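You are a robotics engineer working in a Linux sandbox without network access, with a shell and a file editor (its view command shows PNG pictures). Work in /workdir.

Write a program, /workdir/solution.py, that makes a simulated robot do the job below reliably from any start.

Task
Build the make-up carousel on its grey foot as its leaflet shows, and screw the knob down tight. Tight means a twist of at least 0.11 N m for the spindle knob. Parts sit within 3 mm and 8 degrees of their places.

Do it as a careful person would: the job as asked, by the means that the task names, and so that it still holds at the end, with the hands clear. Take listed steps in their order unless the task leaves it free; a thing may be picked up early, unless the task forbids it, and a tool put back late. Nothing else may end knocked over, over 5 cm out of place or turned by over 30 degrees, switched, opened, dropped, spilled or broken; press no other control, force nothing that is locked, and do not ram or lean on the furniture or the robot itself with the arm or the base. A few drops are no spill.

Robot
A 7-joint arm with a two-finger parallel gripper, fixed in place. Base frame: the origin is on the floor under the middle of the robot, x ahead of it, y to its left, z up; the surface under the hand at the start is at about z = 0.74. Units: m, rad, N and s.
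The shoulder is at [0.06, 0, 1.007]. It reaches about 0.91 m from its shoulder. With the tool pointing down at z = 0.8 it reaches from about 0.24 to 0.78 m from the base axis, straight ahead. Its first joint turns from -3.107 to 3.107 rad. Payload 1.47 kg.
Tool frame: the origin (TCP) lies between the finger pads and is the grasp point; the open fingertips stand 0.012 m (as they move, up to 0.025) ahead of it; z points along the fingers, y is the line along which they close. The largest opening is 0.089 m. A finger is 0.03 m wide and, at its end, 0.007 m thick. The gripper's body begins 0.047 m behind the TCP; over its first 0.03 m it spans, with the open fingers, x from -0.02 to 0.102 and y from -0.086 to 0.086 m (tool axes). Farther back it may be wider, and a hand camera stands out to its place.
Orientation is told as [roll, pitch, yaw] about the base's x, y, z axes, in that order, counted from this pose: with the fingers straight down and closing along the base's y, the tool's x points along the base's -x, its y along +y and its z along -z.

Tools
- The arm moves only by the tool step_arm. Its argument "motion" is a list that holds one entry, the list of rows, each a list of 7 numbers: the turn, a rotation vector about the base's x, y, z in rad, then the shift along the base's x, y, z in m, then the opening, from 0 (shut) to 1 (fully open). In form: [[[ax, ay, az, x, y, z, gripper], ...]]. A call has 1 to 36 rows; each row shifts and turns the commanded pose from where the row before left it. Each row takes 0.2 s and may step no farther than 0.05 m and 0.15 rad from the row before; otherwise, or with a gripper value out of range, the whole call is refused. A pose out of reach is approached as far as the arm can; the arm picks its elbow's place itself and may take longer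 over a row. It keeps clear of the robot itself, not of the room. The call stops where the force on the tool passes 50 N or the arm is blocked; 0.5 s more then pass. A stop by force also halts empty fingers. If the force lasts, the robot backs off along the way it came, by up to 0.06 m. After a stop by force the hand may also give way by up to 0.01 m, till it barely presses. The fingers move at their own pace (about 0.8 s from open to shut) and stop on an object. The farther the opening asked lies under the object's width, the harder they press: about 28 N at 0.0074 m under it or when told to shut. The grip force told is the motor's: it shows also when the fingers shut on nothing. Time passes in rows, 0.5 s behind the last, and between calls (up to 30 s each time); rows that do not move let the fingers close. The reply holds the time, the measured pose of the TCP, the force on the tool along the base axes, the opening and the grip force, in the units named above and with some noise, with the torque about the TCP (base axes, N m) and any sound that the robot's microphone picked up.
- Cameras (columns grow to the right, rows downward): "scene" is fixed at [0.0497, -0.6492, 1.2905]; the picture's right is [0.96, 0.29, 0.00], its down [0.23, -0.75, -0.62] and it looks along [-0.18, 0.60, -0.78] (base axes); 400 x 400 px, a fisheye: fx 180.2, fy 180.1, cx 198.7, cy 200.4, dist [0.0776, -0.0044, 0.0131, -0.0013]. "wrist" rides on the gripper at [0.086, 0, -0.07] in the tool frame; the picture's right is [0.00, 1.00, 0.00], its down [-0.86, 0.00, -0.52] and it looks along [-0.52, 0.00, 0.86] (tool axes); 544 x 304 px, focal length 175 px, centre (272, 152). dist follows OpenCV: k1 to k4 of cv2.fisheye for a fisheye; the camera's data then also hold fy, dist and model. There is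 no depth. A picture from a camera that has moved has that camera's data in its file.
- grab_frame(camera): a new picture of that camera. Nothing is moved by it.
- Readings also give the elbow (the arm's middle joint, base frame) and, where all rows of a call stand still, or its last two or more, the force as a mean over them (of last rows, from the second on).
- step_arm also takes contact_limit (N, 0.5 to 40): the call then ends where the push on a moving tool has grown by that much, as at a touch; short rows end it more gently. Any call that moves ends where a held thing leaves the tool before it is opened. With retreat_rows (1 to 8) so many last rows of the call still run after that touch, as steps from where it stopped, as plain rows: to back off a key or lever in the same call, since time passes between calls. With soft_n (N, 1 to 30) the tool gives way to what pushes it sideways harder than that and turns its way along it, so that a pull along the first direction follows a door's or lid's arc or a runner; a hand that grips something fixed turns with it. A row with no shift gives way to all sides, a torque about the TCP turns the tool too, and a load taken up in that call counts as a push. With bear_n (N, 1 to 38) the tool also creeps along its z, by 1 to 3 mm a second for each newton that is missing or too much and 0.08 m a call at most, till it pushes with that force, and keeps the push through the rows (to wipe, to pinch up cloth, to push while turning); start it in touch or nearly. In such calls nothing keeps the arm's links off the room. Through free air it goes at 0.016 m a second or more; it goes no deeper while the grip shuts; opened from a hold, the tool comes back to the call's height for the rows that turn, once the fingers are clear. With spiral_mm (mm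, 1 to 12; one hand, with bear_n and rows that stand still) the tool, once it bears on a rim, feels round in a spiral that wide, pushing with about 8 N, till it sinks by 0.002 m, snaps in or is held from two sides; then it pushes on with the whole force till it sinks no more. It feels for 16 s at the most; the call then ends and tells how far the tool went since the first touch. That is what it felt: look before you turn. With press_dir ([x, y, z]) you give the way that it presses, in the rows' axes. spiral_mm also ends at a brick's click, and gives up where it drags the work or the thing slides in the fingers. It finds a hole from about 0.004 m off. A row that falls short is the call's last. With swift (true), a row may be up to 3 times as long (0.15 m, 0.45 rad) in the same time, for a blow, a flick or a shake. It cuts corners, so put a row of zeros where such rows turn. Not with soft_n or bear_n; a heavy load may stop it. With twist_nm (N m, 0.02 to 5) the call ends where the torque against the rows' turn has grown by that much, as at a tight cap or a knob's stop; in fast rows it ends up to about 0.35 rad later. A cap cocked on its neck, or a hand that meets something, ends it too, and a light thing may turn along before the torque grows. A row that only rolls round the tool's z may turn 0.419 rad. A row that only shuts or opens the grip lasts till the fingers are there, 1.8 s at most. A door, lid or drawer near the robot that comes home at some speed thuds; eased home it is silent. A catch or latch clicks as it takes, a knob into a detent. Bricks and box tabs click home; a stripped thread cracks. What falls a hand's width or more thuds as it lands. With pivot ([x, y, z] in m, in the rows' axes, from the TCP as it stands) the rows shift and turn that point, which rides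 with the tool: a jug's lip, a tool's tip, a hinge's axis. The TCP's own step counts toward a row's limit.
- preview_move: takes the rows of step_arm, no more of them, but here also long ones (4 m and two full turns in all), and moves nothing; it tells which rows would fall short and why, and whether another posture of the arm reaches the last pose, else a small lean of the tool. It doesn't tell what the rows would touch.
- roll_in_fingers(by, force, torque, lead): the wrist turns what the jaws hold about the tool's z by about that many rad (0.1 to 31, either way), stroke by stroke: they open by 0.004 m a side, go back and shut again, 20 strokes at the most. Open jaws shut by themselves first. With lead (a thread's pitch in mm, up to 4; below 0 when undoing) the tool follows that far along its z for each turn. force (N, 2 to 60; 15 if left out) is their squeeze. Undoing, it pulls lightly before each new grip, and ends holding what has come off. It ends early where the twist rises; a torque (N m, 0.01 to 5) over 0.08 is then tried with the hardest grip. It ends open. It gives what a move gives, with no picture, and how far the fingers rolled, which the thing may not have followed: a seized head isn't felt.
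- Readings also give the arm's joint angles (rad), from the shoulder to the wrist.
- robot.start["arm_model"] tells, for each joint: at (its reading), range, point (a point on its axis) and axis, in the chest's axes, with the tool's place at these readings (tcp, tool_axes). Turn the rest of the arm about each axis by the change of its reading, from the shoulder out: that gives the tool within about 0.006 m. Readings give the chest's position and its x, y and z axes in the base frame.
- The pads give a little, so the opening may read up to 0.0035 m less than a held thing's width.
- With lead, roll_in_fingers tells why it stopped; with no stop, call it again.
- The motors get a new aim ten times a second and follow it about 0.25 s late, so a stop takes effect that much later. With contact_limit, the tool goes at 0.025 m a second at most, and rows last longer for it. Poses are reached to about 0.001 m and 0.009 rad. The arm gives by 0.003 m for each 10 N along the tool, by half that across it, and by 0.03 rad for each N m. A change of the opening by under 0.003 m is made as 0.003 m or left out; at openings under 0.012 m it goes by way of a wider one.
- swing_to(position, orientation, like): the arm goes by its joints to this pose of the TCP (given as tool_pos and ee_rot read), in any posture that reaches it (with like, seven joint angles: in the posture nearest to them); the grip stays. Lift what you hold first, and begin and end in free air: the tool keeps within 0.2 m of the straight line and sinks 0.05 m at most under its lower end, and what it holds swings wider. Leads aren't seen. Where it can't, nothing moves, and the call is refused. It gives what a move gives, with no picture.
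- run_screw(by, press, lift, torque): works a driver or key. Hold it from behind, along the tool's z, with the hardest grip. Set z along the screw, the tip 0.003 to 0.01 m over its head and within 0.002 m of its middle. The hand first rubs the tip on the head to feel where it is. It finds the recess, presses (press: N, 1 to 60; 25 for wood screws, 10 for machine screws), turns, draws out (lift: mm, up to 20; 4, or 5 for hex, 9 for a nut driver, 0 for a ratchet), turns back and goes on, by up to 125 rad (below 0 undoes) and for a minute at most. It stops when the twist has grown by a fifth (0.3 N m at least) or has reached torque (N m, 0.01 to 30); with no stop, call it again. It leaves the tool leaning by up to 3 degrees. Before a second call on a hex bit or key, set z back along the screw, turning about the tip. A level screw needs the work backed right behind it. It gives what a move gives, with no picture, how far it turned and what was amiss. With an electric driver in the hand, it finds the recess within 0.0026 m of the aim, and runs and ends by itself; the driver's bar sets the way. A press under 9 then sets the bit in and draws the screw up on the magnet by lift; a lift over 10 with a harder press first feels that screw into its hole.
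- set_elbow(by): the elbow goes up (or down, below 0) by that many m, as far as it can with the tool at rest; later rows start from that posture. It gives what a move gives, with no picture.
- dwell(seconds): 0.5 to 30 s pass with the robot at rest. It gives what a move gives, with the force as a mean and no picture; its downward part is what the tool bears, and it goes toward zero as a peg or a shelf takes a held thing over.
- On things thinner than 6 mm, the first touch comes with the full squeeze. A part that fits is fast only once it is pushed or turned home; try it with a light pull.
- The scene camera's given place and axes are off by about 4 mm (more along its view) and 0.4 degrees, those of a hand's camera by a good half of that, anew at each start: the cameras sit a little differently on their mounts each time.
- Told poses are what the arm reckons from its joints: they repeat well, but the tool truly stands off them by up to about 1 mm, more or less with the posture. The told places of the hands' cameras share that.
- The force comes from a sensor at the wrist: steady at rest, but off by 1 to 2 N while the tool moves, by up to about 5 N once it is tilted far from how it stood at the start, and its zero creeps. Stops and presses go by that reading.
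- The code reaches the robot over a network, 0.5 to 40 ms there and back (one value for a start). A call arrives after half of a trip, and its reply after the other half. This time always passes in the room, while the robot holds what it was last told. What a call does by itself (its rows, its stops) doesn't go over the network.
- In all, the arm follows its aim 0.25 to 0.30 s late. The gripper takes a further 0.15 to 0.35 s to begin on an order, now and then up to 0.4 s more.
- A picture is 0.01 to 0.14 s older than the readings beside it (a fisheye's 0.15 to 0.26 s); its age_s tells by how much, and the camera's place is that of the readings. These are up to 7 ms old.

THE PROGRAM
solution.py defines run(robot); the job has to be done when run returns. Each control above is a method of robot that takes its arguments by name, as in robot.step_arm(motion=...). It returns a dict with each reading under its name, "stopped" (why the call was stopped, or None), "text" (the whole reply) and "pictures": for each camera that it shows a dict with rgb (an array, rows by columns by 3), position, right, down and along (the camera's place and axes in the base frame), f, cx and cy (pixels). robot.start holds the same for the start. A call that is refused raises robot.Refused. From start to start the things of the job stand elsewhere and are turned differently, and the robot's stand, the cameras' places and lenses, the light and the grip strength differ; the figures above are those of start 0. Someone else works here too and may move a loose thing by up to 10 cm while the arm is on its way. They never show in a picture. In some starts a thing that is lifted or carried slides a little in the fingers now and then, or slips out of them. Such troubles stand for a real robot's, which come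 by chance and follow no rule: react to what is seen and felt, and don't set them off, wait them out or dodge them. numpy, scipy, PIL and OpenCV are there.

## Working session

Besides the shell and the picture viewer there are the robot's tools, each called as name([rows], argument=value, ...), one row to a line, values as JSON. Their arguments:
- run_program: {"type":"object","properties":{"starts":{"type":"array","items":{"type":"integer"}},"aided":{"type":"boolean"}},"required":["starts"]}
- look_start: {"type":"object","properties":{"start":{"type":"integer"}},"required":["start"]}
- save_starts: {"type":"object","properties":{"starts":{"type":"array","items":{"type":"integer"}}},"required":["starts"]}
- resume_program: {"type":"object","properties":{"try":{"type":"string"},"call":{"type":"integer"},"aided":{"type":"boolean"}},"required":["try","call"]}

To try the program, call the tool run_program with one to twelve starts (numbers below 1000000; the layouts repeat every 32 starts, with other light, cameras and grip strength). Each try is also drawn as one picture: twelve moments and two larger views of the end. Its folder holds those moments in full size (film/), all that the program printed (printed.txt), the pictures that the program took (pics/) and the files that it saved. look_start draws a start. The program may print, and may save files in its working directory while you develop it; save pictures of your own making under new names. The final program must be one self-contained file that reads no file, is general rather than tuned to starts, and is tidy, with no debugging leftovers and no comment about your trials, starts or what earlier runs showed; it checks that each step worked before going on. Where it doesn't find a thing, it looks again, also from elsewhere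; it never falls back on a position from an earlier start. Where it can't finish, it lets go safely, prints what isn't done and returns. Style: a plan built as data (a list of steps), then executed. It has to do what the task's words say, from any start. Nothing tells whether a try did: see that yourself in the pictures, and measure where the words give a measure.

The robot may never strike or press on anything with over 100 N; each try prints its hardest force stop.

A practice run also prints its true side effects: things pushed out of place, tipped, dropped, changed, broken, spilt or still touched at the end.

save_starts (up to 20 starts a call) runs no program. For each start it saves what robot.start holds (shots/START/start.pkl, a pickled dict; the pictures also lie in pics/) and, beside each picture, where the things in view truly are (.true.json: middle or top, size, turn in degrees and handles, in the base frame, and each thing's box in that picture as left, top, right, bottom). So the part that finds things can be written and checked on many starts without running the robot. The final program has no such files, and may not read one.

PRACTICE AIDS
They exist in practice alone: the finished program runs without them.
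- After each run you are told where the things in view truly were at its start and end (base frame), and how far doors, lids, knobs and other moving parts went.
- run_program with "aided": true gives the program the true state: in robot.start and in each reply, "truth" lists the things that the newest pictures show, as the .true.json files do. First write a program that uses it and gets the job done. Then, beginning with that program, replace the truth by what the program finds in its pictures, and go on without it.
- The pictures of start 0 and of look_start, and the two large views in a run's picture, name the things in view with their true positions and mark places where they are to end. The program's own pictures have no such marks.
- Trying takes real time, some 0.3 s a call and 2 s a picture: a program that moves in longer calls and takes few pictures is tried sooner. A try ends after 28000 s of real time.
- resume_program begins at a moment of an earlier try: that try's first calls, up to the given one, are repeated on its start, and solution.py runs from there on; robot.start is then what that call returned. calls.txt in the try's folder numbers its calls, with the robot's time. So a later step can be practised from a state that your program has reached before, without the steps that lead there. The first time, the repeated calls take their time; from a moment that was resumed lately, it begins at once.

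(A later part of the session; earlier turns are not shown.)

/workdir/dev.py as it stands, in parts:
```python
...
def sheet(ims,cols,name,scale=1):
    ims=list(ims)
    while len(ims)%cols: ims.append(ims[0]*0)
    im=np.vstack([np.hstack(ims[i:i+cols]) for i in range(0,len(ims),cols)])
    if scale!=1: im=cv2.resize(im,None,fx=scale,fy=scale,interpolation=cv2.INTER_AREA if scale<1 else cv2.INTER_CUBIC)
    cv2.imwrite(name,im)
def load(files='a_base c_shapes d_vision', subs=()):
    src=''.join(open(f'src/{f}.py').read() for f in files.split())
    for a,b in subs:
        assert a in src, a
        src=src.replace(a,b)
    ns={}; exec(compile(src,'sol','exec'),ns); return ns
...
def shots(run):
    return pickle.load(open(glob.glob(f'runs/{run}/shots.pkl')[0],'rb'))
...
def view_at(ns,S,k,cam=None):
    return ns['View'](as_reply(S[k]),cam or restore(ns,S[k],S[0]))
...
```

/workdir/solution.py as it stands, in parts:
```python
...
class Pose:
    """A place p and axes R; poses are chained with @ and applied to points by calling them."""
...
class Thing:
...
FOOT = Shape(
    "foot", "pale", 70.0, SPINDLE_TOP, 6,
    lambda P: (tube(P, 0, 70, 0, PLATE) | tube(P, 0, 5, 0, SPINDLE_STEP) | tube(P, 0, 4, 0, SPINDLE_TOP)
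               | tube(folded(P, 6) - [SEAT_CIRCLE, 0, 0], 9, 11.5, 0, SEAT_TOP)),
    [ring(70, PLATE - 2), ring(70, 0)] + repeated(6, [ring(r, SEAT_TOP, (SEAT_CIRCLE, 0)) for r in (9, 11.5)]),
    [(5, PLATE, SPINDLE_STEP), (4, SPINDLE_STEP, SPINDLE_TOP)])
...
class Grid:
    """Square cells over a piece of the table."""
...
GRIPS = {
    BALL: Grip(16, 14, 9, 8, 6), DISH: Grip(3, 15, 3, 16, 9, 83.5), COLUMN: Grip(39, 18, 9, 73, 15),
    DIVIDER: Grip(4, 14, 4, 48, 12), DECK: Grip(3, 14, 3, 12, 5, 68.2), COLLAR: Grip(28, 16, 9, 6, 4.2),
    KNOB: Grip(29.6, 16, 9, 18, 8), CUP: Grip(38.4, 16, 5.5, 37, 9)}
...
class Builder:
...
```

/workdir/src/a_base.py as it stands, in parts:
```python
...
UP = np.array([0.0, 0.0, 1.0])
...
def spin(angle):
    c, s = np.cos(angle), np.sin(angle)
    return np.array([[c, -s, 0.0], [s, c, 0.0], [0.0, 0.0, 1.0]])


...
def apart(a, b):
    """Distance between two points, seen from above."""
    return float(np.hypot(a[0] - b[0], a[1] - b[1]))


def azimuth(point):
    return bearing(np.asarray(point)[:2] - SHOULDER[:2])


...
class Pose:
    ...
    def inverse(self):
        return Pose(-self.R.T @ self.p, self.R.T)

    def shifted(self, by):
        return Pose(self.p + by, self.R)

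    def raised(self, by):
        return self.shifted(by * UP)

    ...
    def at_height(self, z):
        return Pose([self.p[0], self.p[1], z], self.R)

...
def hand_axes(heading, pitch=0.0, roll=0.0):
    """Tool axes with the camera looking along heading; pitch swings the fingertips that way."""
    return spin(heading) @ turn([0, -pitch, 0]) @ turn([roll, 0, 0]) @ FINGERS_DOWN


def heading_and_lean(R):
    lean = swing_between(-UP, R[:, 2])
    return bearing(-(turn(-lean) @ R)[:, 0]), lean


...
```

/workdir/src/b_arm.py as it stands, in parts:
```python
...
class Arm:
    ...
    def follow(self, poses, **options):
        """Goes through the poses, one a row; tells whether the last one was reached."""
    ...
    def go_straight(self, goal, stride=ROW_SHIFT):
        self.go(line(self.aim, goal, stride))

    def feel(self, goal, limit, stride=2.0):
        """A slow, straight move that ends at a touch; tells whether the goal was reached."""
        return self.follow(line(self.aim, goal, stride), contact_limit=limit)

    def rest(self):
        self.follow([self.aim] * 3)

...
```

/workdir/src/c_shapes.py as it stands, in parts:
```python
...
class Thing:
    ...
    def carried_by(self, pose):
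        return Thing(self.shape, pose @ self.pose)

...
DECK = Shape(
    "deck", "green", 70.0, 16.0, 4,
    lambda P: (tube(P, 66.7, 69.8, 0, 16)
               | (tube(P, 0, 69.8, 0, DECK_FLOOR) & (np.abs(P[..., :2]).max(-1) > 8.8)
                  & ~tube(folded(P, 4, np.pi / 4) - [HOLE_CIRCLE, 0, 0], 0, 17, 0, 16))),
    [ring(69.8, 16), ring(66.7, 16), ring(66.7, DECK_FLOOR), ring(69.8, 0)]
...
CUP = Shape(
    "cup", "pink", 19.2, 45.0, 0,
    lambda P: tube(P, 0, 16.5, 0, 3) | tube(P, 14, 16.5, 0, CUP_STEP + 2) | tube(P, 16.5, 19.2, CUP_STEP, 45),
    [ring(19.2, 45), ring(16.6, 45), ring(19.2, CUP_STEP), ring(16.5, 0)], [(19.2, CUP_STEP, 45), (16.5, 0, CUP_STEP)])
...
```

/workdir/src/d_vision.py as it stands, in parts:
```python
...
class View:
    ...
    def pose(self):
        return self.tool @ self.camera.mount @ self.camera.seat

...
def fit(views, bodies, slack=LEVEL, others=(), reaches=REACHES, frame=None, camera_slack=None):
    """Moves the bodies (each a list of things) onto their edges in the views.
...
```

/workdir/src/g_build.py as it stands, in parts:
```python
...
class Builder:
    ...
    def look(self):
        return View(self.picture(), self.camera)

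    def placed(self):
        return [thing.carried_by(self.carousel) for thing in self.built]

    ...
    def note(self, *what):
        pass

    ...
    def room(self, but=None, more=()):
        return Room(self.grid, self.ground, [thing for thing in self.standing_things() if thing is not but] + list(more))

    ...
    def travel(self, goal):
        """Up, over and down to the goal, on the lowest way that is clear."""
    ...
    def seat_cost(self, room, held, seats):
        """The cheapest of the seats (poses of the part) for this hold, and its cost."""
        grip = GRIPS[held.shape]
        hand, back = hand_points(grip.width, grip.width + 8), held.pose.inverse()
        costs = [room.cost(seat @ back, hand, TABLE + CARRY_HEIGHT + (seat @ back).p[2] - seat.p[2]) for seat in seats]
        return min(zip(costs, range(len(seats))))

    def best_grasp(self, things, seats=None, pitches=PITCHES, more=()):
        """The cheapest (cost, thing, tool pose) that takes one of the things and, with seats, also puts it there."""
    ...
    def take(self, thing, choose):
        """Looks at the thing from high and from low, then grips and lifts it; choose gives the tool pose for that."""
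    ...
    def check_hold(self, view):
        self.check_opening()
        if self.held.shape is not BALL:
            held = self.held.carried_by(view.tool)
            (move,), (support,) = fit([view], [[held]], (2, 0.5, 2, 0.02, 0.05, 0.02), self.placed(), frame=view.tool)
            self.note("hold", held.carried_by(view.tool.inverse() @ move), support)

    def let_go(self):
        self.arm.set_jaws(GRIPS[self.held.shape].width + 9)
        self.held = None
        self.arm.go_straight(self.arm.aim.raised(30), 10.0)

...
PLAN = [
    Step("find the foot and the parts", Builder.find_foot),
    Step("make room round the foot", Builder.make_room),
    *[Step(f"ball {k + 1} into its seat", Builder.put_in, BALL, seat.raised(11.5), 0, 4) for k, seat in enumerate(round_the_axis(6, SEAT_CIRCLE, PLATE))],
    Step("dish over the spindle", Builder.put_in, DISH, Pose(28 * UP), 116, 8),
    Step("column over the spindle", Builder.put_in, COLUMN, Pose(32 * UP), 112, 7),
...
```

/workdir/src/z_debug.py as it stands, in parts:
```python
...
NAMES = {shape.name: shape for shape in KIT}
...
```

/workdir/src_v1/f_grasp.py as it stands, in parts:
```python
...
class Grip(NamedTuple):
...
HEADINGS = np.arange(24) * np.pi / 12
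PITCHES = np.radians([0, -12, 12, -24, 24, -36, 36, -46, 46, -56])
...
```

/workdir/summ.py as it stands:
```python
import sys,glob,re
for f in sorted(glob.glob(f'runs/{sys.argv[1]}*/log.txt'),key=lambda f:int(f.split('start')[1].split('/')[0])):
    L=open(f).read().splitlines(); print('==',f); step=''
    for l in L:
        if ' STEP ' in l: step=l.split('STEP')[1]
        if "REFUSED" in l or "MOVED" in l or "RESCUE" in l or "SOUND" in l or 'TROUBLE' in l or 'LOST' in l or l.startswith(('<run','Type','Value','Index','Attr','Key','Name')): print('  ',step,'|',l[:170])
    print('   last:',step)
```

```bash
cd /workdir && python3 summ.py 024; grep -v "level\|elbow" runs/024_start1/log.txt | cut -c1-190 | tail -150
```

```text
== runs/024_start1/log.txt
    find the foot and the parts |    REFUSED swing_to {'position': [0.2363917255278932, -0.27890134306828357, 1.07], 'orientation': [0.0, 0.40000000000000013, 2.1347364793369143], 'like': [-1.006856174252
    find the foot and the parts |    REFUSED swing_to {'position': [0.35293143001309, -0.1519578142462117, 1.07], 'orientation': [0.0, 0.40000000000000013, 2.6630587890502158], 'like': [-0.478533864539577
    find the foot and the parts |    REFUSED swing_to {'position': [0.2377071528351334, -0.2780650424473212, 1.07], 'orientation': [0.0, 0.3999999999999999, 2.1394600134519166], 'like': [-1.00213264013787
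    find the foot and the parts |    REFUSED swing_to {'position': [0.07486638756576881, -0.3296649670813451, 1.07], 'orientation': [-1.1102230246251565e-16, 0.40000000000000013, 1.615861237853618], 'like
    ball 5 into its seat | [200 #41 c154] RESCUE ball [ 195. -283.  740.] r[0.0, 0.0, 0.0] -> ball [ 212. -342.  740.] r[0.0, 0.0, -0.0]
    ball 6 into its seat | [225 #45 c172] TROUBLE the hand cannot get at the ball || []
    ball 6 into its seat |    REFUSED swing_to {'position': [0.2640979750529026, -0.25931451285900825, 1.07], 'orientation': [0.0, 0.3999999999999999, 2.237601582233818], 'like': [-0.90399107135597
    ball 6 into its seat |    REFUSED swing_to {'position': [0.0813251288773528, -0.3293102471505621, 1.07], 'orientation': [1.1102230246251565e-16, 0.3999999999999999, 1.6354629902957747], 'like':
    column over the spindle | [362 #70 c275] RESCUE column [0. 0. 0.] r[0.0, 0.0, 0.0] -> column [ 332. -390.  740.] r[0.0, 0.0, 2.845]
    divider 1 into its groove | [415 #76 c310] RESCUE divider [ 544.32 -404.01  745.  ] r[0.0, 0.0, -0.013] -> divider [ 515. -285.  745.] r[-0.0, -0.0, -3.142]
    divider 2 into its groove | [471 #82 c345] RESCUE divider [ 543.96 -404.52  745.  ] r[-0.0, 0.0, -0.009] -> divider [ 515. -325.  745.] r[-0.0, -0.0, -3.142]
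    cup 1 into its hole | [1079 #130 c653] TROUBLE the cup does not go in || []
    cup 1 into its hole | [1082 #130 c656] TROUBLE stopped in row 3: the held thing left the tool; the commanded pose is now the measured one || ['stopped in row 3: the held thing left the tool; t
    cup 1 into its hole | [1082 #131 c657] LOST cup [ 8.55 -0.01 53.49] r[2.809, -1.18, -0.294] view
    cup 1 into its hole | <run_path>.Trouble: stopped in row 3: the held thing left the tool; the commanded pose is now the measured one
    cup 1 into its hole | <run_path>.Trouble: the cup is not in the fingers
   last:  cup 1 into its hole
[413 #75 c308] sight divider [ 515.76 -285.22  745.  ] r[0.0, 0.0, -3.136] 0.42 | err [ 0.8 -0.2 -0. ] yaw 0 tilt 0
[415 #76 c310] sight divider [ 544.32 -404.01  745.  ] r[0.0, 0.0, -0.013] 0.23 | err [29.3  1.  -0. ] yaw 179 tilt 0
[415 #76 c310] RESCUE divider [ 544.32 -404.01  745.  ] r[0.0, 0.0, -0.013] -> divider [ 515. -285.  745.] r[-0.0, -0.0, -3.142]
[422 #77 c314] gripped divider [-0.53 -0.01 60.4 ] r[0.002, -3.14, -0.002] 0.57 | err [-0.1 -0.9  0. ] yaw 0 tilt 0
[432 #78 c319] hold divider [-1.68  0.08 61.06] r[-0.002, 3.122, -0.0] 0.63 | err [1.4 0.2 0. ] yaw -0 tilt 0
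[432 #78 c319] carousel [ 477.5  -125.75  738.84] r[0.0, -0.0, 1.048] 0.50 | err [ 1.5 -0.7 -1.2] yaw 3 tilt 0
[436 #79 c323] hold divider [-1.9   0.05 61.38] r[-0.002, 3.123, 0.001] 0.66 | err [ 1.4  0.2 -0.7] yaw -0 tilt 0
[453 #79 c333] lowered 1.16
[460 #80 c339] carousel [ 476.73 -125.7   738.84] r[0.0, -0.0, 1.021] 0.51 | err [-0.3 -0.7 -1.2] yaw 1 tilt 0
[460 #80 c339] seated divider [ 0.05 -0.78  0.13] r[-0.005, 0.001, 0.024] 0.68 | err [ 0.6 -0.7 -1.2] yaw -2 tilt 0
[460 #80 c339] STEP divider 2 into its groove
[468 #81 c343] sight divider [ 515.8  -325.12  745.  ] r[0.0, -0.0, -3.132] 0.45 | err [ 0.8 -0.1 -0. ] yaw 1 tilt 0
[471 #82 c345] sight divider [ 543.96 -404.52  745.  ] r[-0.0, 0.0, -0.009] 0.20 | err [29.   0.5  0. ] yaw 180 tilt 0
[471 #82 c345] RESCUE divider [ 543.96 -404.52  745.  ] r[-0.0, 0.0, -0.009] -> divider [ 515. -325.  745.] r[-0.0, -0.0, -3.142]
[478 #83 c349] gripped divider [-0.25  0.09 60.8 ] r[0.001, -3.141, 0.0] 0.53 | err [-0.  -1.2  0. ] yaw -0 tilt 0
[485 #84 c354] hold divider [-1.3   0.02 61.46] r[-0.002, 3.122, 0.001] 0.85 | err [-0.2 -0.2  0.2] yaw -0 tilt 0
[485 #84 c354] carousel [ 476.71 -125.42  738.84] r[0.0, -0.0, 1.018] 0.61 | err [-0.3 -0.4 -1.2] yaw 1 tilt 0
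[490 #85 c358] hold divider [ 0.62 -0.16 61.56] r[0.002, -3.138, -0.006] 0.86 | err [ 1.1 -1.1 -0.2] yaw 0 tilt 0
[506 #85 c368] lowered 0.96
[513 #86 c374] carousel [ 477.06 -125.54  738.84] r[0.0, -0.0, 1.012] 0.65 | err [ 0.1 -0.5 -1.2] yaw 1 tilt 0
[513 #86 c374] seated divider [-0.13 -0.05 -0.1 ] r[0.001, -0.001, 0.011] 0.73 | err [-0.7 -0.3 -1.2] yaw -1 tilt 0
[513 #86 c374] STEP divider 3 into its groove
[519 #87 c378] sight divider [ 515.48 -365.05  745.  ] r[0.0, -0.0, -3.139] 0.38 | err [ 0.5 -0.  -0. ] yaw 0 tilt 0
[522 #88 c380] sight divider [ 515.22 -365.31  745.  ] r[-0.0, 0.0, 3.138] 0.40 | err [ 0.2 -0.3 -0. ] yaw -0 tilt 0
[528 #89 c384] gripped divider [-0.29 -0.17 60.9 ] r[-0.002, 3.138, 0.011] 0.49 | err [ 0.2 -0.5  0. ] yaw -0 tilt 0
[537 #90 c389] hold divider [-2.67 -0.07 63.06] r[0.0, 3.12, 0.007] 0.72 | err [-1.  -1.7 -1.8] yaw 0 tilt 0
[537 #90 c389] carousel [ 477.09 -125.48  738.84] r[0.0, -0.0, 1.011] 0.51 | err [ 0.1 -0.5 -1.2] yaw 1 tilt 0
[542 #91 c393] hold divider [ 0.38 -0.33 61.35] r[0.003, -3.142, -0.015] 0.72 | err [0.2 0.3 0.1] yaw -0 tilt 0
[558 #91 c403] lowered 0.97
[566 #92 c409] carousel [ 476.83 -125.93  738.84] r[0.0, -0.0, 1.02] 0.50 | err [-0.2 -0.9 -1.2] yaw 1 tilt 0
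[566 #92 c409] seated divider [0.01 0.13 0.  ] r[-0.005, -0.0, 0.001] 0.63 | err [-0.1 -0.9 -1.2] yaw 0 tilt 0
[566 #92 c409] STEP divider 4 into its groove
[578 #93 c413] sight divider [ 514.03 -405.48  745.  ] r[0.0, 0.0, 3.137] 0.40 | err [-1.  -0.5 -0. ] yaw -0 tilt 0
[580 #94 c415] sight divider [ 513.98 -405.43  745.  ] r[0.0, 0.0, 3.14] 0.40 | err [-1.  -0.4  0. ] yaw -0 tilt 0
[587 #95 c419] gripped divider [ 0.08  0.14 60.9 ] r[3.138, 0.002, 0.004] 0.50 | err [-1.1 -0.9  0. ] yaw -0 tilt 0
[596 #96 c424] hold divider [-2.34 -0.04 61.44] r[-3.141, -0.003, -0.071] 0.76 | err [ 0.3 -0.2  0.2] yaw -0 tilt 0
[596 #96 c424] carousel [ 476.83 -125.66  738.84] r[0.0, -0.0, 1.026] 0.53 | err [-0.2 -0.7 -1.2] yaw 2 tilt 0
[601 #97 c428] hold divider [ 0.58  0.13 61.52] r[3.14, -0.002, -0.017] 0.75 | err [ 1.2 -1.3 -0.4] yaw -0 tilt 0
[618 #97 c438] lowered 1.37
[625 #98 c444] carousel [ 477.17 -125.39  738.84] r[0.0, -0.0, 1.028] 0.63 | err [ 0.2 -0.4 -1.2] yaw 2 tilt 0
[625 #98 c444] seated divider [0.69 0.13 1.4 ] r[-0.001, -0.002, -0.002] 0.47 | err [ 0.3 -1.  -1.2] yaw -0 tilt 0
[625 #98 c444] STEP deck onto the column
[634 #99 c449] sight deck [538.83  71.64 740.  ] r[0.0, 0.0, -1.56] 0.66 | err [ 0.8 -0.4 -0. ] yaw -0 tilt 0
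[636 #100 c451] sight deck [538.44  71.74 740.  ] r[0.0, 0.0, -1.561] 0.53 | err [ 0.4 -0.3 -0. ] yaw -0 tilt 0
[641 #101 c455] gripped deck [-0.67 66.45 31.32] r[1.91, 2.492, 0.009] 0.50 | err [0.3 0.5 0. ] yaw 1 tilt 0
[648 #102 c460] hold deck [-0.94 67.31 32.74] r[-1.907, -2.496, -0.015] 0.69 | err [ 0.3 -1.1 -1.2] yaw -0 tilt 1
[648 #102 c460] carousel [ 477.27 -125.59  738.84] r[0.0, 0.0, 1.028] 0.63 | err [ 0.3 -0.6 -1.2] yaw 2 tilt 0
[654 #103 c464] hold deck [-0.91 67.29 32.88] r[-1.906, -2.496, -0.019] 0.66 | err [ 0.2 -0.7 -0.5] yaw -0 tilt 0
[665 #103 c472] lowered 0.06
[672 #104 c478] carousel [ 477.1  -126.3   738.84] r[0.0, 0.0, 1.032] 0.56 | err [ 0.1 -1.3 -1.2] yaw 2 tilt 0
[672 #104 c478] seated deck [ 0.23 -0.13 -0.44] r[-0.006, -0.002, 0.001] 0.58 | err [ 0.1 -0.3 -1.2] yaw 0 tilt 0
[672 #104 c478] STEP collar over the spindle
[680 #105 c482] sight collar [236.84 -62.75 740.  ] r[-0.0, 0.0, -0.002] 0.44 | err [-1.2 -1.8 -0. ] yaw 0 tilt 0
[682 #106 c484] sight collar [237.47 -63.82 740.  ] r[-0.0, 0.0, -0.003] 0.39 | err [-0.5 -2.8 -0. ] yaw 0 tilt 0
[688 #107 c488] gripped collar [-0.28  0.11 27.1 ] r[3.115, -0.41, 0.004] 0.32 | err [-0.5 -2.1  0. ] yaw 0 tilt 0
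[696 #108 c494] hold collar [-0.22  0.14 28.  ] r[3.109, -0.409, -0.06] 0.34 | err [-0.3 -1.1 -1.5] yaw 0 tilt 0
[696 #108 c494] carousel [ 476.82 -126.27  738.84] r[0.0, -0.0, 1.032] 0.59 | err [-0.2 -1.3 -1.2] yaw 2 tilt 0
[702 #109 c498] hold collar [-0.    0.19 27.8 ] r[3.108, -0.409, -0.056] 0.28 | err [-0.1 -1.2 -1.1] yaw 0 tilt 0
[719 #109 c510] lowered 8.16
[722 #110 c514] hold collar [-0.25  0.09 27.43] r[-3.113, 0.409, -0.01] 0.28 | err [ 0.2 -1.  -1.8] yaw 0 tilt 3
[739 #110 c526] lowered 0.06
[746 #111 c532] carousel [ 477.07 -126.32  738.84] r[0.0, -0.0, 1.032] 0.53 | err [ 0.1 -1.3 -1.2] yaw 2 tilt 0
[746 #111 c532] seated collar [-0.29  0.64 -1.63] r[-0.001, 0.003, -0.001] 0.39 | err [ 0.1 -1.3 -1.2] yaw 0 tilt 0
[746 #111 c532] STEP knob onto the spindle
[752 #112 c536] sight knob [ 347.12 -216.99  740.  ] r[-0.0, 0.0, 0.0] 0.58 | err [ 0.1 -1.   0.5] yaw 0 tilt 0
[754 #113 c538] sight knob [ 347.37 -216.7   740.  ] r[-0.0, 0.0, -0.001] 0.31 | err [ 0.4 -0.7  0.5] yaw 0 tilt 0
[760 #114 c542] gripped knob [ 0.37 -0.03 35.  ] r[-3.11, 0.407, -0.0] 0.32 | err [ 0.8 -0.9 -0.5] yaw 0 tilt 0
[766 #115 c547] hold knob [ 1.51  0.18 34.93] r[3.114, -0.407, -0.045] 0.42 | err [ 1.7 -1.1  0.3] yaw 0 tilt 0
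[766 #115 c547] carousel [ 476.87 -126.44  738.84] r[0.0, -0.0, 1.031] 0.52 | err [-0.1 -1.4 -1.2] yaw 2 tilt 0
[772 #116 c551] hold knob [ 1.6  -0.14 34.99] r[-3.112, 0.407, 0.052] 0.52 | err [ 1.6 -1.3  0. ] yaw 0 tilt 0
[775 #116 c553] lowered 1.56
[785 #117 c560] carousel [ 476.87 -125.79  738.84] r[0.0, -0.0, 1.028] 0.52 | err [-0.1 -0.8 -1.2] yaw 2 tilt 0
[785 #117 c560] seated knob [ 0.28 -0.19  1.05] r[0.003, -0.006, 0.001] 0.57 | err [-0.1 -0.8 -1.4] yaw 0 tilt 0
[785 #117 c560] STEP screw the knob down tight
[842 #117 c566] rolled None 12.01 [ 477.1 -125.5  912.8] 0.57
[898 #117 c567] rolled None 12.01 [ 476.1 -126.2  910.1] 1.13
[953 #117 c568] rolled None 12.01 [ 476.9 -126.2  907.1] 1.69
[967 #117 c569] rolled the twist at the wrist rose to the torque asked for 0.47 [ 477.3 -126.4  907.1] 2.19
[971 #117 c571] gripped knob 29.40 [ 0.29  0.53 -0.25] [-0.01, 0.01, 0.02]
[976 #117 c572] turned None 2.97 [-4.1  1.3 11.6] [-0.06, 0.1, 0.06] [ 478.4 -126.4  906. ]
[976 #118 c573] foot view | err [-0.1 -0.8 -1.2] yaw 2 tilt 0 | err [-0.1 -0.8 -1.6] yaw 0 tilt 0
[980 #118 c574] turned None 2.79 [-3.1  0.7 13.2] [-0.05, 0.12, 0.16] [ 478.8 -127.2  905.1]
[980 #119 c575] foot view | err [-0.1 -0.8 -1.2] yaw 2 tilt 0 | err [-0.1 -0.8 -1.6] yaw 0 tilt 0
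[987 #120 c581] carousel [ 477.05 -125.98  738.84] r[0.0, -0.0, 1.027] 0.50 | err [ 0.  -1.  -1.2] yaw 2 tilt 0
[987 #120 c581] seated knob [ 0.4   1.24 -0.81] r[0.002, 0.003, 0.0] 0.56 | err [ 0.  -1.  -1.7] yaw 0 tilt 0
[987 #120 c581] STEP cup 1 into its hole
[994 #121 c585] sight cup [ 341.69 -302.27  740.  ] r[-0.0, 0.0, 0.013] 0.67 | err [-0.3 -1.3  0.5] yaw 0 tilt 0
[996 #122 c587] sight cup [ 341.93 -302.7   740.  ] r[0.0, -0.0, 0.016] 0.45 | err [-0.1 -1.7  0.5] yaw 0 tilt 0
[1002 #123 c591] gripped cup [ 8.55 -0.01 53.49] r[2.809, -1.18, -0.294] 0.36 | err [ 1.4 -1.4 -0.5] yaw 0 tilt 0
[1010 #124 c596] hold cup [ 6.35 -0.02 55.21] r[2.817, -1.183, -0.272] 0.37 | err [ 0.3 -0.1 -1.1] yaw 0 tilt 0
[1010 #124 c596] carousel [ 477.09 -126.2   738.84] r[0.0, -0.0, 1.03] 0.57 | err [ 0.1 -1.2 -1.2] yaw 2 tilt 0
[1016 #125 c600] hold cup [ 8.2  -0.07 53.9 ] r[2.811, -1.181, -0.292] 0.30 | err [ 0.2 -1.6 -0.6] yaw 0 tilt 0
[1033 #125 c612] lowered 7.66
[1036 #126 c616] hold cup [ 7.71 -0.32 53.25] r[2.818, -1.184, -0.281] 0.11 | err [ 1.6 -3.5 -2.2] yaw 0 tilt 10
[1054 #126 c628] lowered 6.26
[1058 #127 c632] hold cup [ 8.59 -0.09 53.49] r[2.809, -1.18, -0.296] 0.03 | err [ 1.3 -6.7 -5.5] yaw 0 tilt 38
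[1060 #127 c634] lowered 22.16
[1064 #128 c638] hold cup [ 7.37  0.21 54.1 ] r[2.817, -1.183, -0.26] 0.10 | err [ 2.2 -8.4 -6. ] yaw 0 tilt 52
[1067 #128 c640] lowered 21.36
[1070 #129 c644] hold cup [ 7.76  0.46 53.84] r[2.813, -1.181, -0.261] 0.11 | err [ 1.8 -9.1 -6.5] yaw 0 tilt 60
[1072 #129 c646] lowered 23.16
[1076 #130 c650] hold cup [ 7.84  0.3  53.82] r[2.813, -1.181, -0.27] 0.13 | err [ 1.3 -8.6 -6.2] yaw 0 tilt 61
[1078 #130 c652] lowered 23.76
[1079 #130 c653] TROUBLE the cup does not go in || []
[1082 #130 c656] TROUBLE stopped in row 3: the held thing left the tool; the commanded pose is now the measured one || ['stopped in row 3: the held thing left the tool; the commanded pose is
[1082 #131 c657] LOST cup [ 8.55 -0.01 53.49] r[2.809, -1.18, -0.294] view
Traceback (most recent call last):
  File "solution.py", line 1313, in carry_out
    step.action(self, step)
    ~~~~~~~~~~~^^^^^^^^^^^^
  File "solution.py", line 1229, in put_in
    seat = self.insert(step)
  File "solution.py", line 1190, in insert
    self.travel(high.shifted(high.R[:, 1] * np.sign(self.held.pose.p[1]) * 1.3 * GRIPS[shape].rim))
    ~~~~~~~~~~~^^^^^^^^^^^^^^^^^^^^^^^^^^^^^^^^^^^^^^^^^^^^^^^^^^^^^^^^^^^^^^^^^^^^^^^^^^^^^^^^^^^^
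  File "solution.py", line 1026, in travel
    return self.arm.go_straight(goal)
           ~~~~~~~~~~~~~~~~~~~~^^^^^^
  File "solution.py", line 230, in go_straight
    self.go(line(self.aim, goal, stride))
    ~~~~~~~^^^^^^^^^^^^^^^^^^^^^^^^^^^^^^
  File "solution.py", line 226, in go
    raise Trouble(self.reply["stopped"] or "a pose was out of reach")
<run_path>.Trouble: stopped in row 3: the held thing left the tool; the commanded pose is now the measured one

During handling of the above exception, another exception occurred:

Traceback (most recent call last):
  File "solution.py", line 1301, in recover
    self.check_opening()
    ~~~~~~~~~~~~~~~~~~^^
  File "solution.py", line 1110, in check_opening
    raise Trouble(f"the {shape.name} is not in the fingers")
<run_path>.Trouble: the cup is not in the fingers

During handling of the above exception, another exception occurred:

Traceback (most recent call last):
  File "solution.py", line 1459, in run
    try: _run(_Counting(robot))
         ~~~~^^^^^^^^^^^^^^^^^^
  File "solution.py", line 1357, in run
    if not builder.carry_out(step):
           ~~~~~~~~~~~~~~~~~^^^^^^
  File "solution.py", line 1317, in carry_out
    self.recover()
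    ~~~~~~~~~~~~^^
  File "solution.py", line 1306, in recover
    raise SystemExit
SystemExit
```

View /workdir/runs/024_start1/film.png

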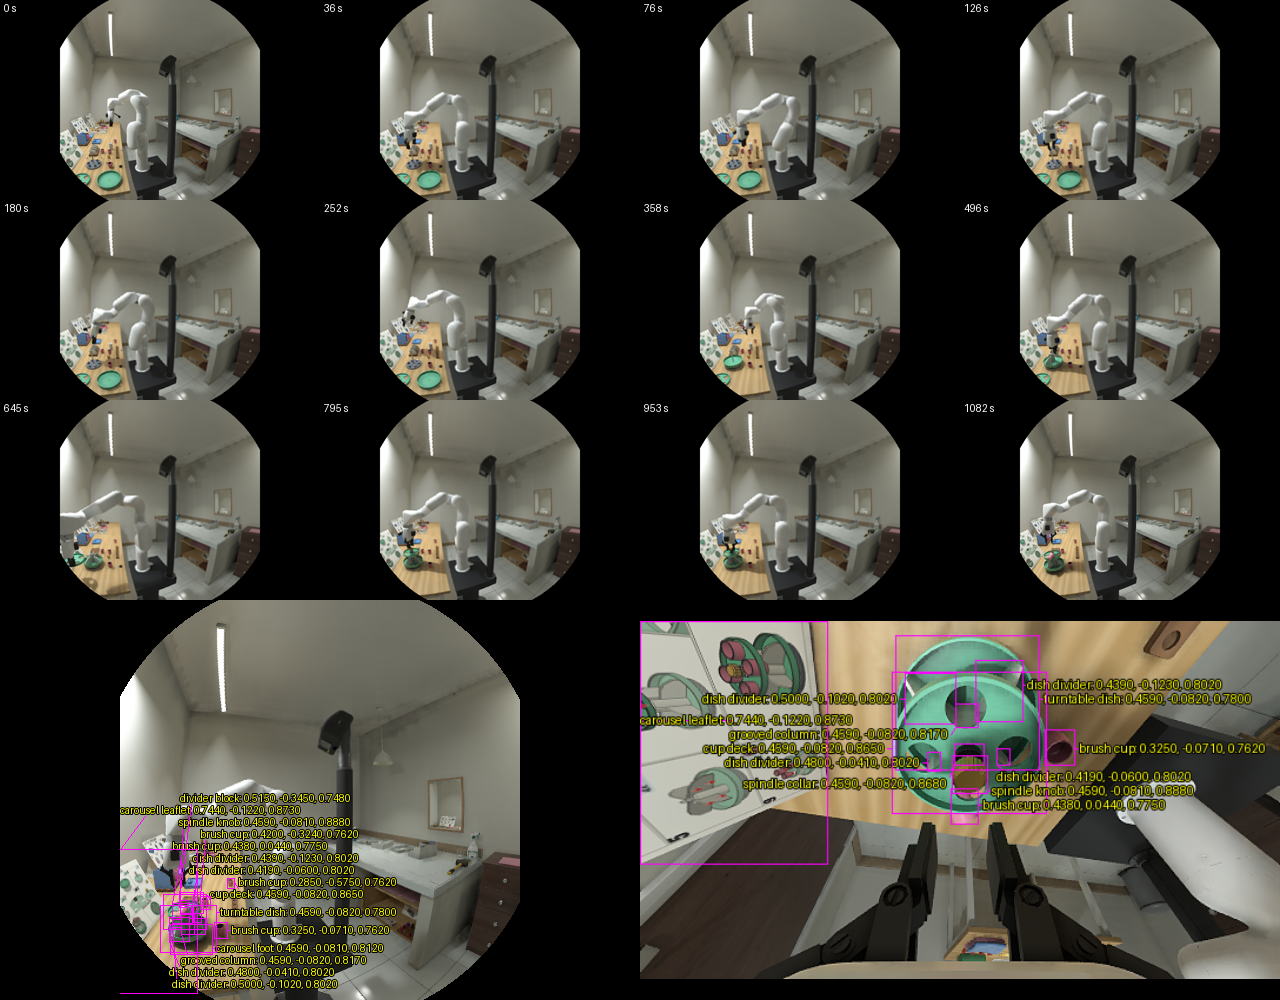

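```bash
cd /workdir && grep -n "level\|lowered\|STEP" runs/024_start1/log.txt | sed -n '/STEP dish/,$p' | cut -c1-120 | sed 's/^[0-9]*://' | head -150; grep "REFUSED" runs/024_start1/log.txt | cut -c1-600 | head -3; grep elbow runs/024_start1/log.txt | head -50
```

```text
[298 #62 c231] STEP dish over the spindle
[329 #67 c252]   level 109 True 108.56 [0.03 0.12 0.07]
[332 #67 c254]   level 94 False 100.16 [-0.97 -0.89 -0.05]
[334 #67 c256]   level 94 True 94.96 [-0.26  0.02  0.27]
[340 #67 c258]   level 26 True 26.16 [0.06 0.12 0.12]
[341 #67 c260]   level 24 True 24.96 [-0.07  0.23  0.14]
[346 #67 c262]   level -1.00 True 0.56 [-0.05  0.01  2.29]
[346 #67 c262] lowered 0.56
[353 #68 c268] STEP column over the spindle
[386 #73 c290]   level 105 True 104.76 [-0.03  0.05  0.06]
[389 #73 c292]   level 90 True 89.76 [ 0.62 -0.1  -0.3 ]
[394 #73 c294]   level 26 True 26.06 [3.62 0.34 2.06]
[396 #73 c296]   level 24 True 23.56 [ 0.69 -0.06  0.47]
[401 #73 c298]   level -1.00 True 1.36 [-1.1  -0.03  4.08]
[401 #73 c298] lowered 1.36
[408 #74 c304] STEP divider 1 into its groove
[440 #79 c325]   level 78.40 True 78.16 [ 0.24 -0.01  0.18]
[443 #79 c327]   level 63.40 True 63.56 [ 0.09 -0.02  0.04]
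[447 #79 c329]   level 26 True 26.36 [-0.01  0.04  0.01]
[449 #79 c331]   level 24 True 24.16 [-0.11  0.32 -0.06]
[453 #79 c333]   level -1.00 True 1.16 [-1.02  0.53  3.78]
[453 #79 c333] lowered 1.16
[460 #80 c339] STEP divider 2 into its groove
[493 #85 c360]   level 78.40 True 78.46 [-0.02 -0.02 -0.02]
[496 #85 c362]   level 63.40 True 63.36 [ 0.09 -0.07 -0.13]
[500 #85 c364]   level 26 True 26.16 [0.02 0.03 0.04]
[502 #85 c366]   level 24 True 24.26 [-0.07  0.1  -0.1 ]
[506 #85 c368]   level -1.00 True 0.96 [-0.36  0.12  3.41]
[506 #85 c368] lowered 0.96
[513 #86 c374] STEP divider 3 into its groove
[545 #91 c395]   level 78.40 True 78.67 [-0.19  0.08  0.1 ]
[548 #91 c397]   level 63.40 True 63.17 [-0.09  0.03 -0.03]
[552 #91 c399]   level 26 True 26.37 [-0.05  0.01 -0.15]
[554 #91 c401]   level 24 True 24.17 [-0.04  0.08 -0.1 ]
[558 #91 c403]   level -1.00 True 0.97 [-0.14 -0.02  2.67]
[558 #91 c403] lowered 0.97
[566 #92 c409] STEP divider 4 into its groove
[604 #97 c430]   level 78.40 True 78.07 [-0.2   0.14 -0.06]
[608 #97 c432]   level 63.40 True 62.87 [-0.01  0.07  0.11]
[612 #97 c434]   level 26 True 25.97 [-0.12  0.03  0.08]
[614 #97 c436]   level 24 True 24.47 [0.06 0.03 0.04]
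[618 #97 c438]   level -1.00 True 1.37 [-0.31  0.21  3.43]
[618 #97 c438] lowered 1.37
[625 #98 c444] STEP deck onto the column
[657 #103 c466]   level 26 True 26.36 [ 0.03 -0.09 -0.07]
[658 #103 c468]   level 24 True 23.96 [ 0.05 -0.12 -0.06]
[661 #103 c470]   level 20 True 20.06 [ 0.    0.01 -0.11]
[665 #103 c472]   level -1.00 True 0.06 [0.1  0.93 2.48]
[665 #103 c472] lowered 0.06
[672 #104 c478] STEP collar over the spindle
[706 #109 c500]   level 14 True 14.56 [-0.15  0.16 -0.19]
[708 #109 c502]   level -1.00 False 8.66 [-0.24  0.3  -0.15]
[711 #109 c504]   level -1.00 False 8.66 [-0.2   0.33 -0.13]
[713 #109 c506]   level -1.00 False 8.56 [ 0.02  0.15 -0.09]
[716 #109 c508]   level -1.00 False 8.36 [-0.05  0.17 -0.12]
[719 #109 c510]   level -1.00 False 8.16 [-0.07  0.11 -0.11]
[719 #109 c510] lowered 8.16
[725 #110 c516]   level 14 True 14.56 [ 0.02 -0.04  0.29]
[728 #110 c518]   level -1.00 False 7.36 [-0.06 -0.08  0.18]
[731 #110 c520]   level -1.00 False 7.36 [ 0.06 -0.01  0.05]
[734 #110 c522]   level -1.00 False 7.26 [-0.07  0.14  0.05]
[736 #110 c524]   level -1.00 False 7.16 [ 0.05 -0.1   0.16]
[739 #110 c526]   level -1.00 True 0.06 [-1.6   0.89  2.83]
[739 #110 c526] lowered 0.06
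[746 #111 c532] STEP knob onto the spindle
[775 #116 c553]   level -1.00 True 1.56 [-0.19  1.09  3.5 ]
[775 #116 c553] lowered 1.56
[785 #117 c560] STEP screw the knob down tight
[987 #120 c581] STEP cup 1 into its hole
[1020 #125 c602]   level 13 True 13.36 [-0.04 -0.08  0.91]
[1022 #125 c604]   level -1.00 False 12.06 [ 0.25 -1.46  1.76]
[1025 #125 c606]   level -1.00 False 10.96 [ 0.49 -3.21  2.53]
[1028 #125 c608]   level -1.00 False 9.46 [ 0.4  -4.14  3.22]
[1030 #125 c610]   level -1.00 False 8.66 [-0.26 -0.91  2.61]
[1033 #125 c612]   level -1.00 False 7.66 [-0.09 -1.46  0.51]
[1033 #125 c612] lowered 7.66
[1040 #126 c618]   level 13 True 13.96 [-0.07 -0.09  0.53]
[1042 #126 c620]   level -1.00 False 12.56 [ 0.86 -2.23  2.32]
[1046 #126 c622]   level -1.00 False 11.76 [ 0.84 -3.03  3.47]
[1048 #126 c624]   level -1.00 False 11.16 [ 1.02 -3.15  2.88]
[1051 #126 c626]   level -1.00 False 10.06 [ 2.17 -5.04  2.46]
[1054 #126 c628]   level -1.00 False 6.26 [ 0.59 -3.22  1.18]
[1054 #126 c628] lowered 6.26
[1060 #127 c634]   level 13 False 22.16 [-0.75  3.22  6.29]
[1060 #127 c634] lowered 22.16
[1067 #128 c640]   level 13 False 21.36 [-0.02  0.23  0.44]
[1067 #128 c640] lowered 21.36
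[1072 #129 c646]   level 13 False 23.16 [-1.7   1.76  5.19]
[1072 #129 c646] lowered 23.16
[1078 #130 c652]   level 13 False 23.76 [-0.66  2.25  5.  ]
[1078 #130 c652] lowered 23.76
   REFUSED swing_to {'position': [0.2363917255278932, -0.27890134306828357, 1.07], 'orientation': [0.0, 0.40000000000000013, 2.1347364793369143], 'like': [-1.0068561742528783, 0.0, 0.0, 1.9, 0.0, 1.2, 0.0]} it found no way there; nothing moved
   REFUSED swing_to {'position': [0.35293143001309, -0.1519578142462117, 1.07], 'orientation': [0.0, 0.40000000000000013, 2.6630587890502158], 'like': [-0.4785338645395776, 0.0, 0.0, 1.9, 0.0, 1.2, 0.0]} it found no way there; nothing moved
   REFUSED swing_to {'position': [0.2377071528351334, -0.2780650424473212, 1.07], 'orientation': [0.0, 0.3999999999999999, 2.1394600134519166], 'like': [-1.0021326401378765, 0.0, 0.0, 1.9, 0.0, 1.2, 0.0]} it found no way there; nothing moved
   elbow [-0.99 -0.08 -0.02  1.83 -0.    1.39  2.13] -> [ 0.55 -0.85  0.01  2.57  0.02  1.02 -0.01] [ 35.2 563.7  -0.5] 3.3s
   elbow [ 0.55 -0.85  0.01  2.57  0.02  1.02 -0.01] -> [ 0.04 -0.85  0.    2.57  0.    1.03  0.  ] [  51.5 -163.1    0.8] 1.3s
   elbow [ 0.04 -0.85  0.    2.57 -0.    1.03  0.  ] -> [-1.23  0.04 -0.12  1.84  0.01  0.87 -0.  ] [-202.4 -580.6   -0.1] 3.1s
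   elbow [-1.24  0.04 -0.12  1.83  0.01  0.87 -0.  ] -> [-1.04  0.04  0.01  1.84 -0.01  0.86  0.01] [169.2  67.5   0.5] 1.1s
   elbow [-1.05  0.04  0.01  1.84 -0.    0.86  0.  ] -> [-0.87  0.04  0.14  1.84 -0.01  0.86  0.  ] [139.2 115.    0.1] 1.9s
   elbow [-0.87  0.04  0.14  1.84 -0.01  0.86  0.01] -> [-0.68  0.04  0.28  1.84 -0.01  0.86  0.01] [ 97.8 154.1   0.2] 1.2s
   elbow [-0.68  0.04  0.28  1.84 -0.01  0.86  0.01] -> [-0.08  0.04 -0.01  1.84 -0.    0.87  0.  ] [ 44.9 175.5   0. ] 1.5s
   elbow [-0.09  0.04 -0.01  1.84  0.    0.87  0.  ] -> [ 0.08  0.04  0.15  1.84 -0.01  0.87  0.01] [-11.7 181.8   0. ] 1.2s
   elbow [-0.98 -0.4  -0.47  2.58  0.57  0.91 -1.78] -> [-1.12 -0.38 -0.34  2.57  0.63  0.94 -1.82] [ 0.3  0.1 -0.1] 0.9s
   elbow [-0.67  0.36  0.09  1.32  0.4   1.92 -2.36] -> [ 0.88 -0.85  0.01  2.57  0.02  1.03 -0.02] [-236.7  431.1    0.3] 3.4s
   elbow [ 0.88 -0.85  0.01  2.56  0.02  1.03 -0.02] -> [ 0.29 -0.85  0.01  2.57  0.    1.03  0.  ] [ 110.5 -161.6   -0.2] 1.5s
   elbow [ 0.29 -0.85  0.01  2.57  0.    1.03  0.  ] -> [-0.29 -0.85 -0.01  2.57 -0.01  1.03  0.  ] [  -0.1 -196.6   -0.1] 1.4s
   elbow [-0.29 -0.86 -0.    2.57 -0.01  1.02  0.01] -> [-1.2   0.04 -0.11  1.84  0.    0.87 -0.  ] [-161.5 -460.9    1.6] 2.7s
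   elbow [-1.2   0.04 -0.11  1.84  0.    0.86 -0.01] -> [-0.99  0.04  0.04  1.84 -0.    0.87  0.  ] [186.9  88.7   0.6] 2.0s
   elbow [-0.98  0.04  0.04  1.84 -0.    0.87  0.01] -> [-0.78  0.04  0.2   1.84 -0.02  0.86  0.01] [143.7 150.1  -0.9] 2.0s
   elbow [-0.78  0.04  0.2   1.84 -0.02  0.86  0.01] -> [-0.56  0.04  0.35  1.84 -0.03  0.87  0.02] [ 81.4 192.5   0.6] 1.5s
   elbow [-0.56  0.04  0.35  1.84 -0.02  0.86  0.01] -> [ 0.09  0.04  0.05  1.84 -0.01  0.87  0.  ] [  8.  208.4   0.1] 1.6s
   elbow [ 0.09  0.04  0.05  1.84 -0.    0.87  0.  ] -> [ 0.28  0.04  0.23  1.84 -0.01  0.87  0.01] [-65.9 198.2  -0.3] 1.3s
   elbow [-0.51  0.04 -0.46  2.04  0.02  1.07  0.11] -> [-0.97  0.04  0.01  2.04 -0.    1.07  0.12] [ 0.  -0.1 -0.5] 1.2s
   elbow [-0.25  0.07  0.55  2.05 -0.04  1.03  0.04] -> [ 0.03  0.06  0.26  2.05 -0.02  1.03  0.02] [-0.2 -0.5 -0.3] 1.5s
   elbow [ 0.59 -1.42 -0.64  2.83 -0.64  1.67  0.67] -> [-0.34 -1.11 -0.01  2.89 -0.01  1.36 -0.07] [-0.4 -0.4 -0.4] 1.8s
```

```bash
cd /workdir && cat > build.sh <<'E'
#!/bin/bash
# ./build.sh [final | exp FILE]
cd /workdir
cat src/[a-y]_*.py > solution.py
[ "$1" = final ] || cat src/z_debug.py >> solution.py
[ "$1" = exp ] && cat exp/resume.py $2 >> solution.py
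python -c "import solution"
E
cat > exp/resume.py <<'E'

def revive(robot, run, shot):
    D = pickle.load(open(f"/workdir/runs/{run}/shots.pkl", "rb")); st = D["shots"][shot]["state"]
    b = Builder(robot); names = {**NAMES, "foot": FOOT}
    T = lambda x: Thing(names[x[0]], Pose(*x[1]))
    b.carousel, b.built, b.loose, b.held = Pose(*st["carousel"]), [T(x) for x in st["built"]], [T(x) for x in st["loose"]], st["held"] and T(st["held"])
    b.camera.seat, b.camera.wood = Pose(*st["seat"]), st["wood"]
    b.grid = Grid(D["corner"] + 720, 720, 2.0); b.ground, b.table, b.surveys = D["ground"], D["table"], 1
    if b.held: b.arm.jaws = GRIPS[b.held.shape].width - GRIPS[b.held.shape].squeeze
    return b
def tr(b, name, near):
    T = [t for t in b.arm.reply.get("truth") or b.truth or [] if t['name'].split()[-1] == name]
    return min(T, key=lambda t: np.linalg.norm(1000 * np.array(t['centre']) - near))
E
python3 - <<'E'
import dev,numpy as np,cv2
ns=dev.load(); D=dev.shots('024_start1'); S=D['shots']
ims=[]
for k in (121,122,123,124,125,126):
    v=dev.view_at(ns,S,k); ims.append(v.rgb[...,::-1])
dev.sheet(ims,2,'v/a.png',1.2)
print([ (t['name'],t['centre'],t['yaw']) for t in S[125]['truth']])
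print(S[125]['truth'][0])
E
sed -n '580,604p' runs/024_start1/calls.txt | cut -c1-150
```

```text
[('carousel foot', [0.477, -0.125, 0.812], 177.0), ('turntable dish', [0.477, -0.125, 0.78], -133.0), ('grooved column', [0.477, -0.125, 0.817], -121.0), ('dish divider', [0.5, -0.087, 0.802], 58.0), ('dish divider', [0.438, -0.102, 0.802], 148.0), ('dish divider', [0.453, -0.164, 0.802], -122.0), ('dish divider', [0.515, -0.148, 0.802], -31.0), ('cup deck', [0.477, -0.126, 0.865], -121.0), ('brush cup', [0.325, -0.071, 0.762], 3.0), ('brush cup', [0.466, -0.081, 0.889], -157.0), ('brush cup', [0.42, -0.324, 0.762], 84.0), ('brush cup', [0.285, -0.575, 0.762], 122.0), ('spindle collar', [0.477, -0.125, 0.868], -171.0), ('spindle knob', [0.477, -0.125, 0.888], -22.0), ('carousel leaflet', [0.744, -0.122, 0.873], -96.0), ('divider block', [0.515, -0.345, 0.748], -90.0)]
{'name': 'carousel foot', 'centre': [0.477, -0.125, 0.812], 'size': [0.14, 0.14, 0.144], 'yaw': 177.0, 'tilt': 0, 'foot_top_z': [0.74, 0.884]}
580 996.4 s step_arm
581 996.4 s grab_frame
582 997.6 s step_arm
583 1000.4 s step_arm
584 1002.5 s step_arm
585 1002.5 s grab_frame
586 1004.1 s step_arm
587 1005.9 s step_arm
588 1008.9 s step_arm
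589 1010.0 s step_arm
590 1010.1 s grab_frame
591 1013.5 s step_arm
592 1015.1 s step_arm
593 1016.3 s step_arm
594 1016.3 s grab_frame
595 1018.3 s step_arm
596 1019.5 s step_arm
597 1020.8 s step_arm
598 1022.0 s step_arm
599 1023.6 s step_arm
600 1024.7 s step_arm
601 1026.4 s step_arm
602 1027.5 s step_arm
603 1029.1 s step_arm
604 1030.3 s step_arm
```

View /workdir/v/a.png

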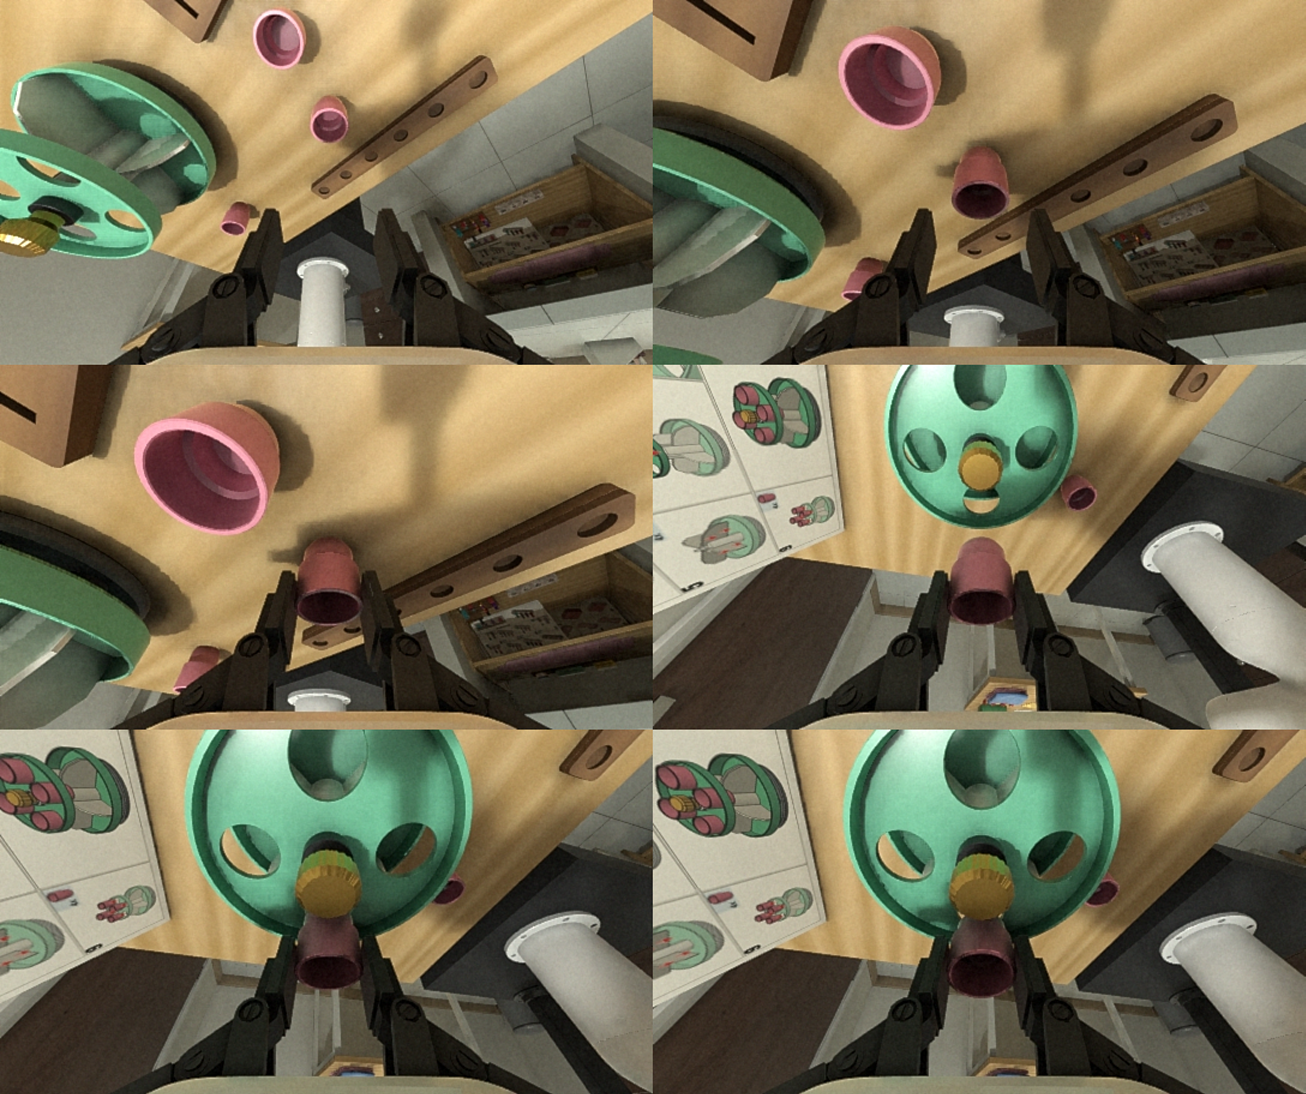

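```bash
cd /workdir && sed -n '572,577p' runs/024_start1/calls.txt; cat > exp/cup1.py <<'E'
GRIPS[CUP] = Grip(38.4, 16, 9, 35, 11)
def _run(robot):
    b = revive(robot, "024_start1", 120); arm = b.arm
    b.carousel = b.carousel.at_height(740.0)
    step = PLAN[-4]
    deck = [t for t in b.built if t.shape is DECK][0]
    views = []
    for h in (0.7, 2.3, 3.9):
        b.travel(Pose(b.carousel.p + 200 * UP, hand_axes(azimuth(b.carousel.p) + h))); views.append(b.look())
    for vs in [views[:1], views[1:2], views[2:], views]:
        (m,), (s,) = fit(vs, [[deck.carried_by(b.carousel)]], (2, 2, 1e-3 if len(vs) == 1 else 2, 1e-5, 1e-5, 0.05), b.placed())
        b.note("deck", m @ b.carousel @ deck.pose, s)
    D = m @ b.carousel @ deck.pose
    seat0 = b.carousel @ step.seat
    holes = [D @ Pose(R=spin(np.pi / 4 + k * np.pi / 2)) @ Pose([44, 0, 4.5 - 20]) for k in range(4)]
    hole = min(holes, key=lambda h: apart(h.p, seat0.p))
    cup = min([t for t in b.loose if t.shape is CUP], key=lambda t: apart(t.pose.p, (420, -324)))
    home = cup.pose
    def grab():
        b.take(cup, lambda: b.best_grasp([cup], None, PITCHES[:1])[2])
    grab(); home_tool = arm.aim
    for dx, dy in ((0, 0), (0, 1), (0, -1), (0, 2), (0, -2), (1, 0), (-1, 0), (2, 0), (-2, 0)):
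        seats = [hole @ Pose(R=spin(y)) for y in HEADINGS]
        _, i = b.seat_cost(b.room(), b.held, seats)
        tool = seats[i] @ b.held.pose.inverse(); tool = tool.shifted(dx * tool.R[:, 0] + dy * tool.R[:, 1])
        if apart(arm.aim.p, tool.p) > 20: b.travel(tool.raised(26))
        arm.go_straight(tool.raised(26)); arm.go_straight(tool.raised(23)); rest = arm.force
        b.note("TRY", dx, dy, "heading", heading_and_lean(tool.R)[0] - hole.yaw)
        for h in (21, 20, 19, 18, 17, 15, 12, 8):
            arm.follow([tool.raised(h)] * 4); arm.rest()
            b.note("   ", h, tool.R.T @ (arm.pose.p - tool.p), tool.R.T @ (arm.force - rest))
            if (arm.force - rest)[2] > 4: break
        arm.go_straight(tool.raised(26), 5); v = b.look(); b.check_hold(v)
        if tr(b, "cup", tool.p)["tilt"] >= 2:
            b.travel(home_tool); arm.feel(home_tool.raised(-24), 6); b.let_go(); cup.pose = home; b.loose.append(cup); grab(); home_tool = arm.aim
E
./build.sh exp exp/cup1.py
```

```text
572 984.8 s step_arm
573 986.0 s step_arm
574 987.1 s step_arm
575 987.1 s grab_frame
576 991.2 s step_arm
577 993.3 s step_arm
```

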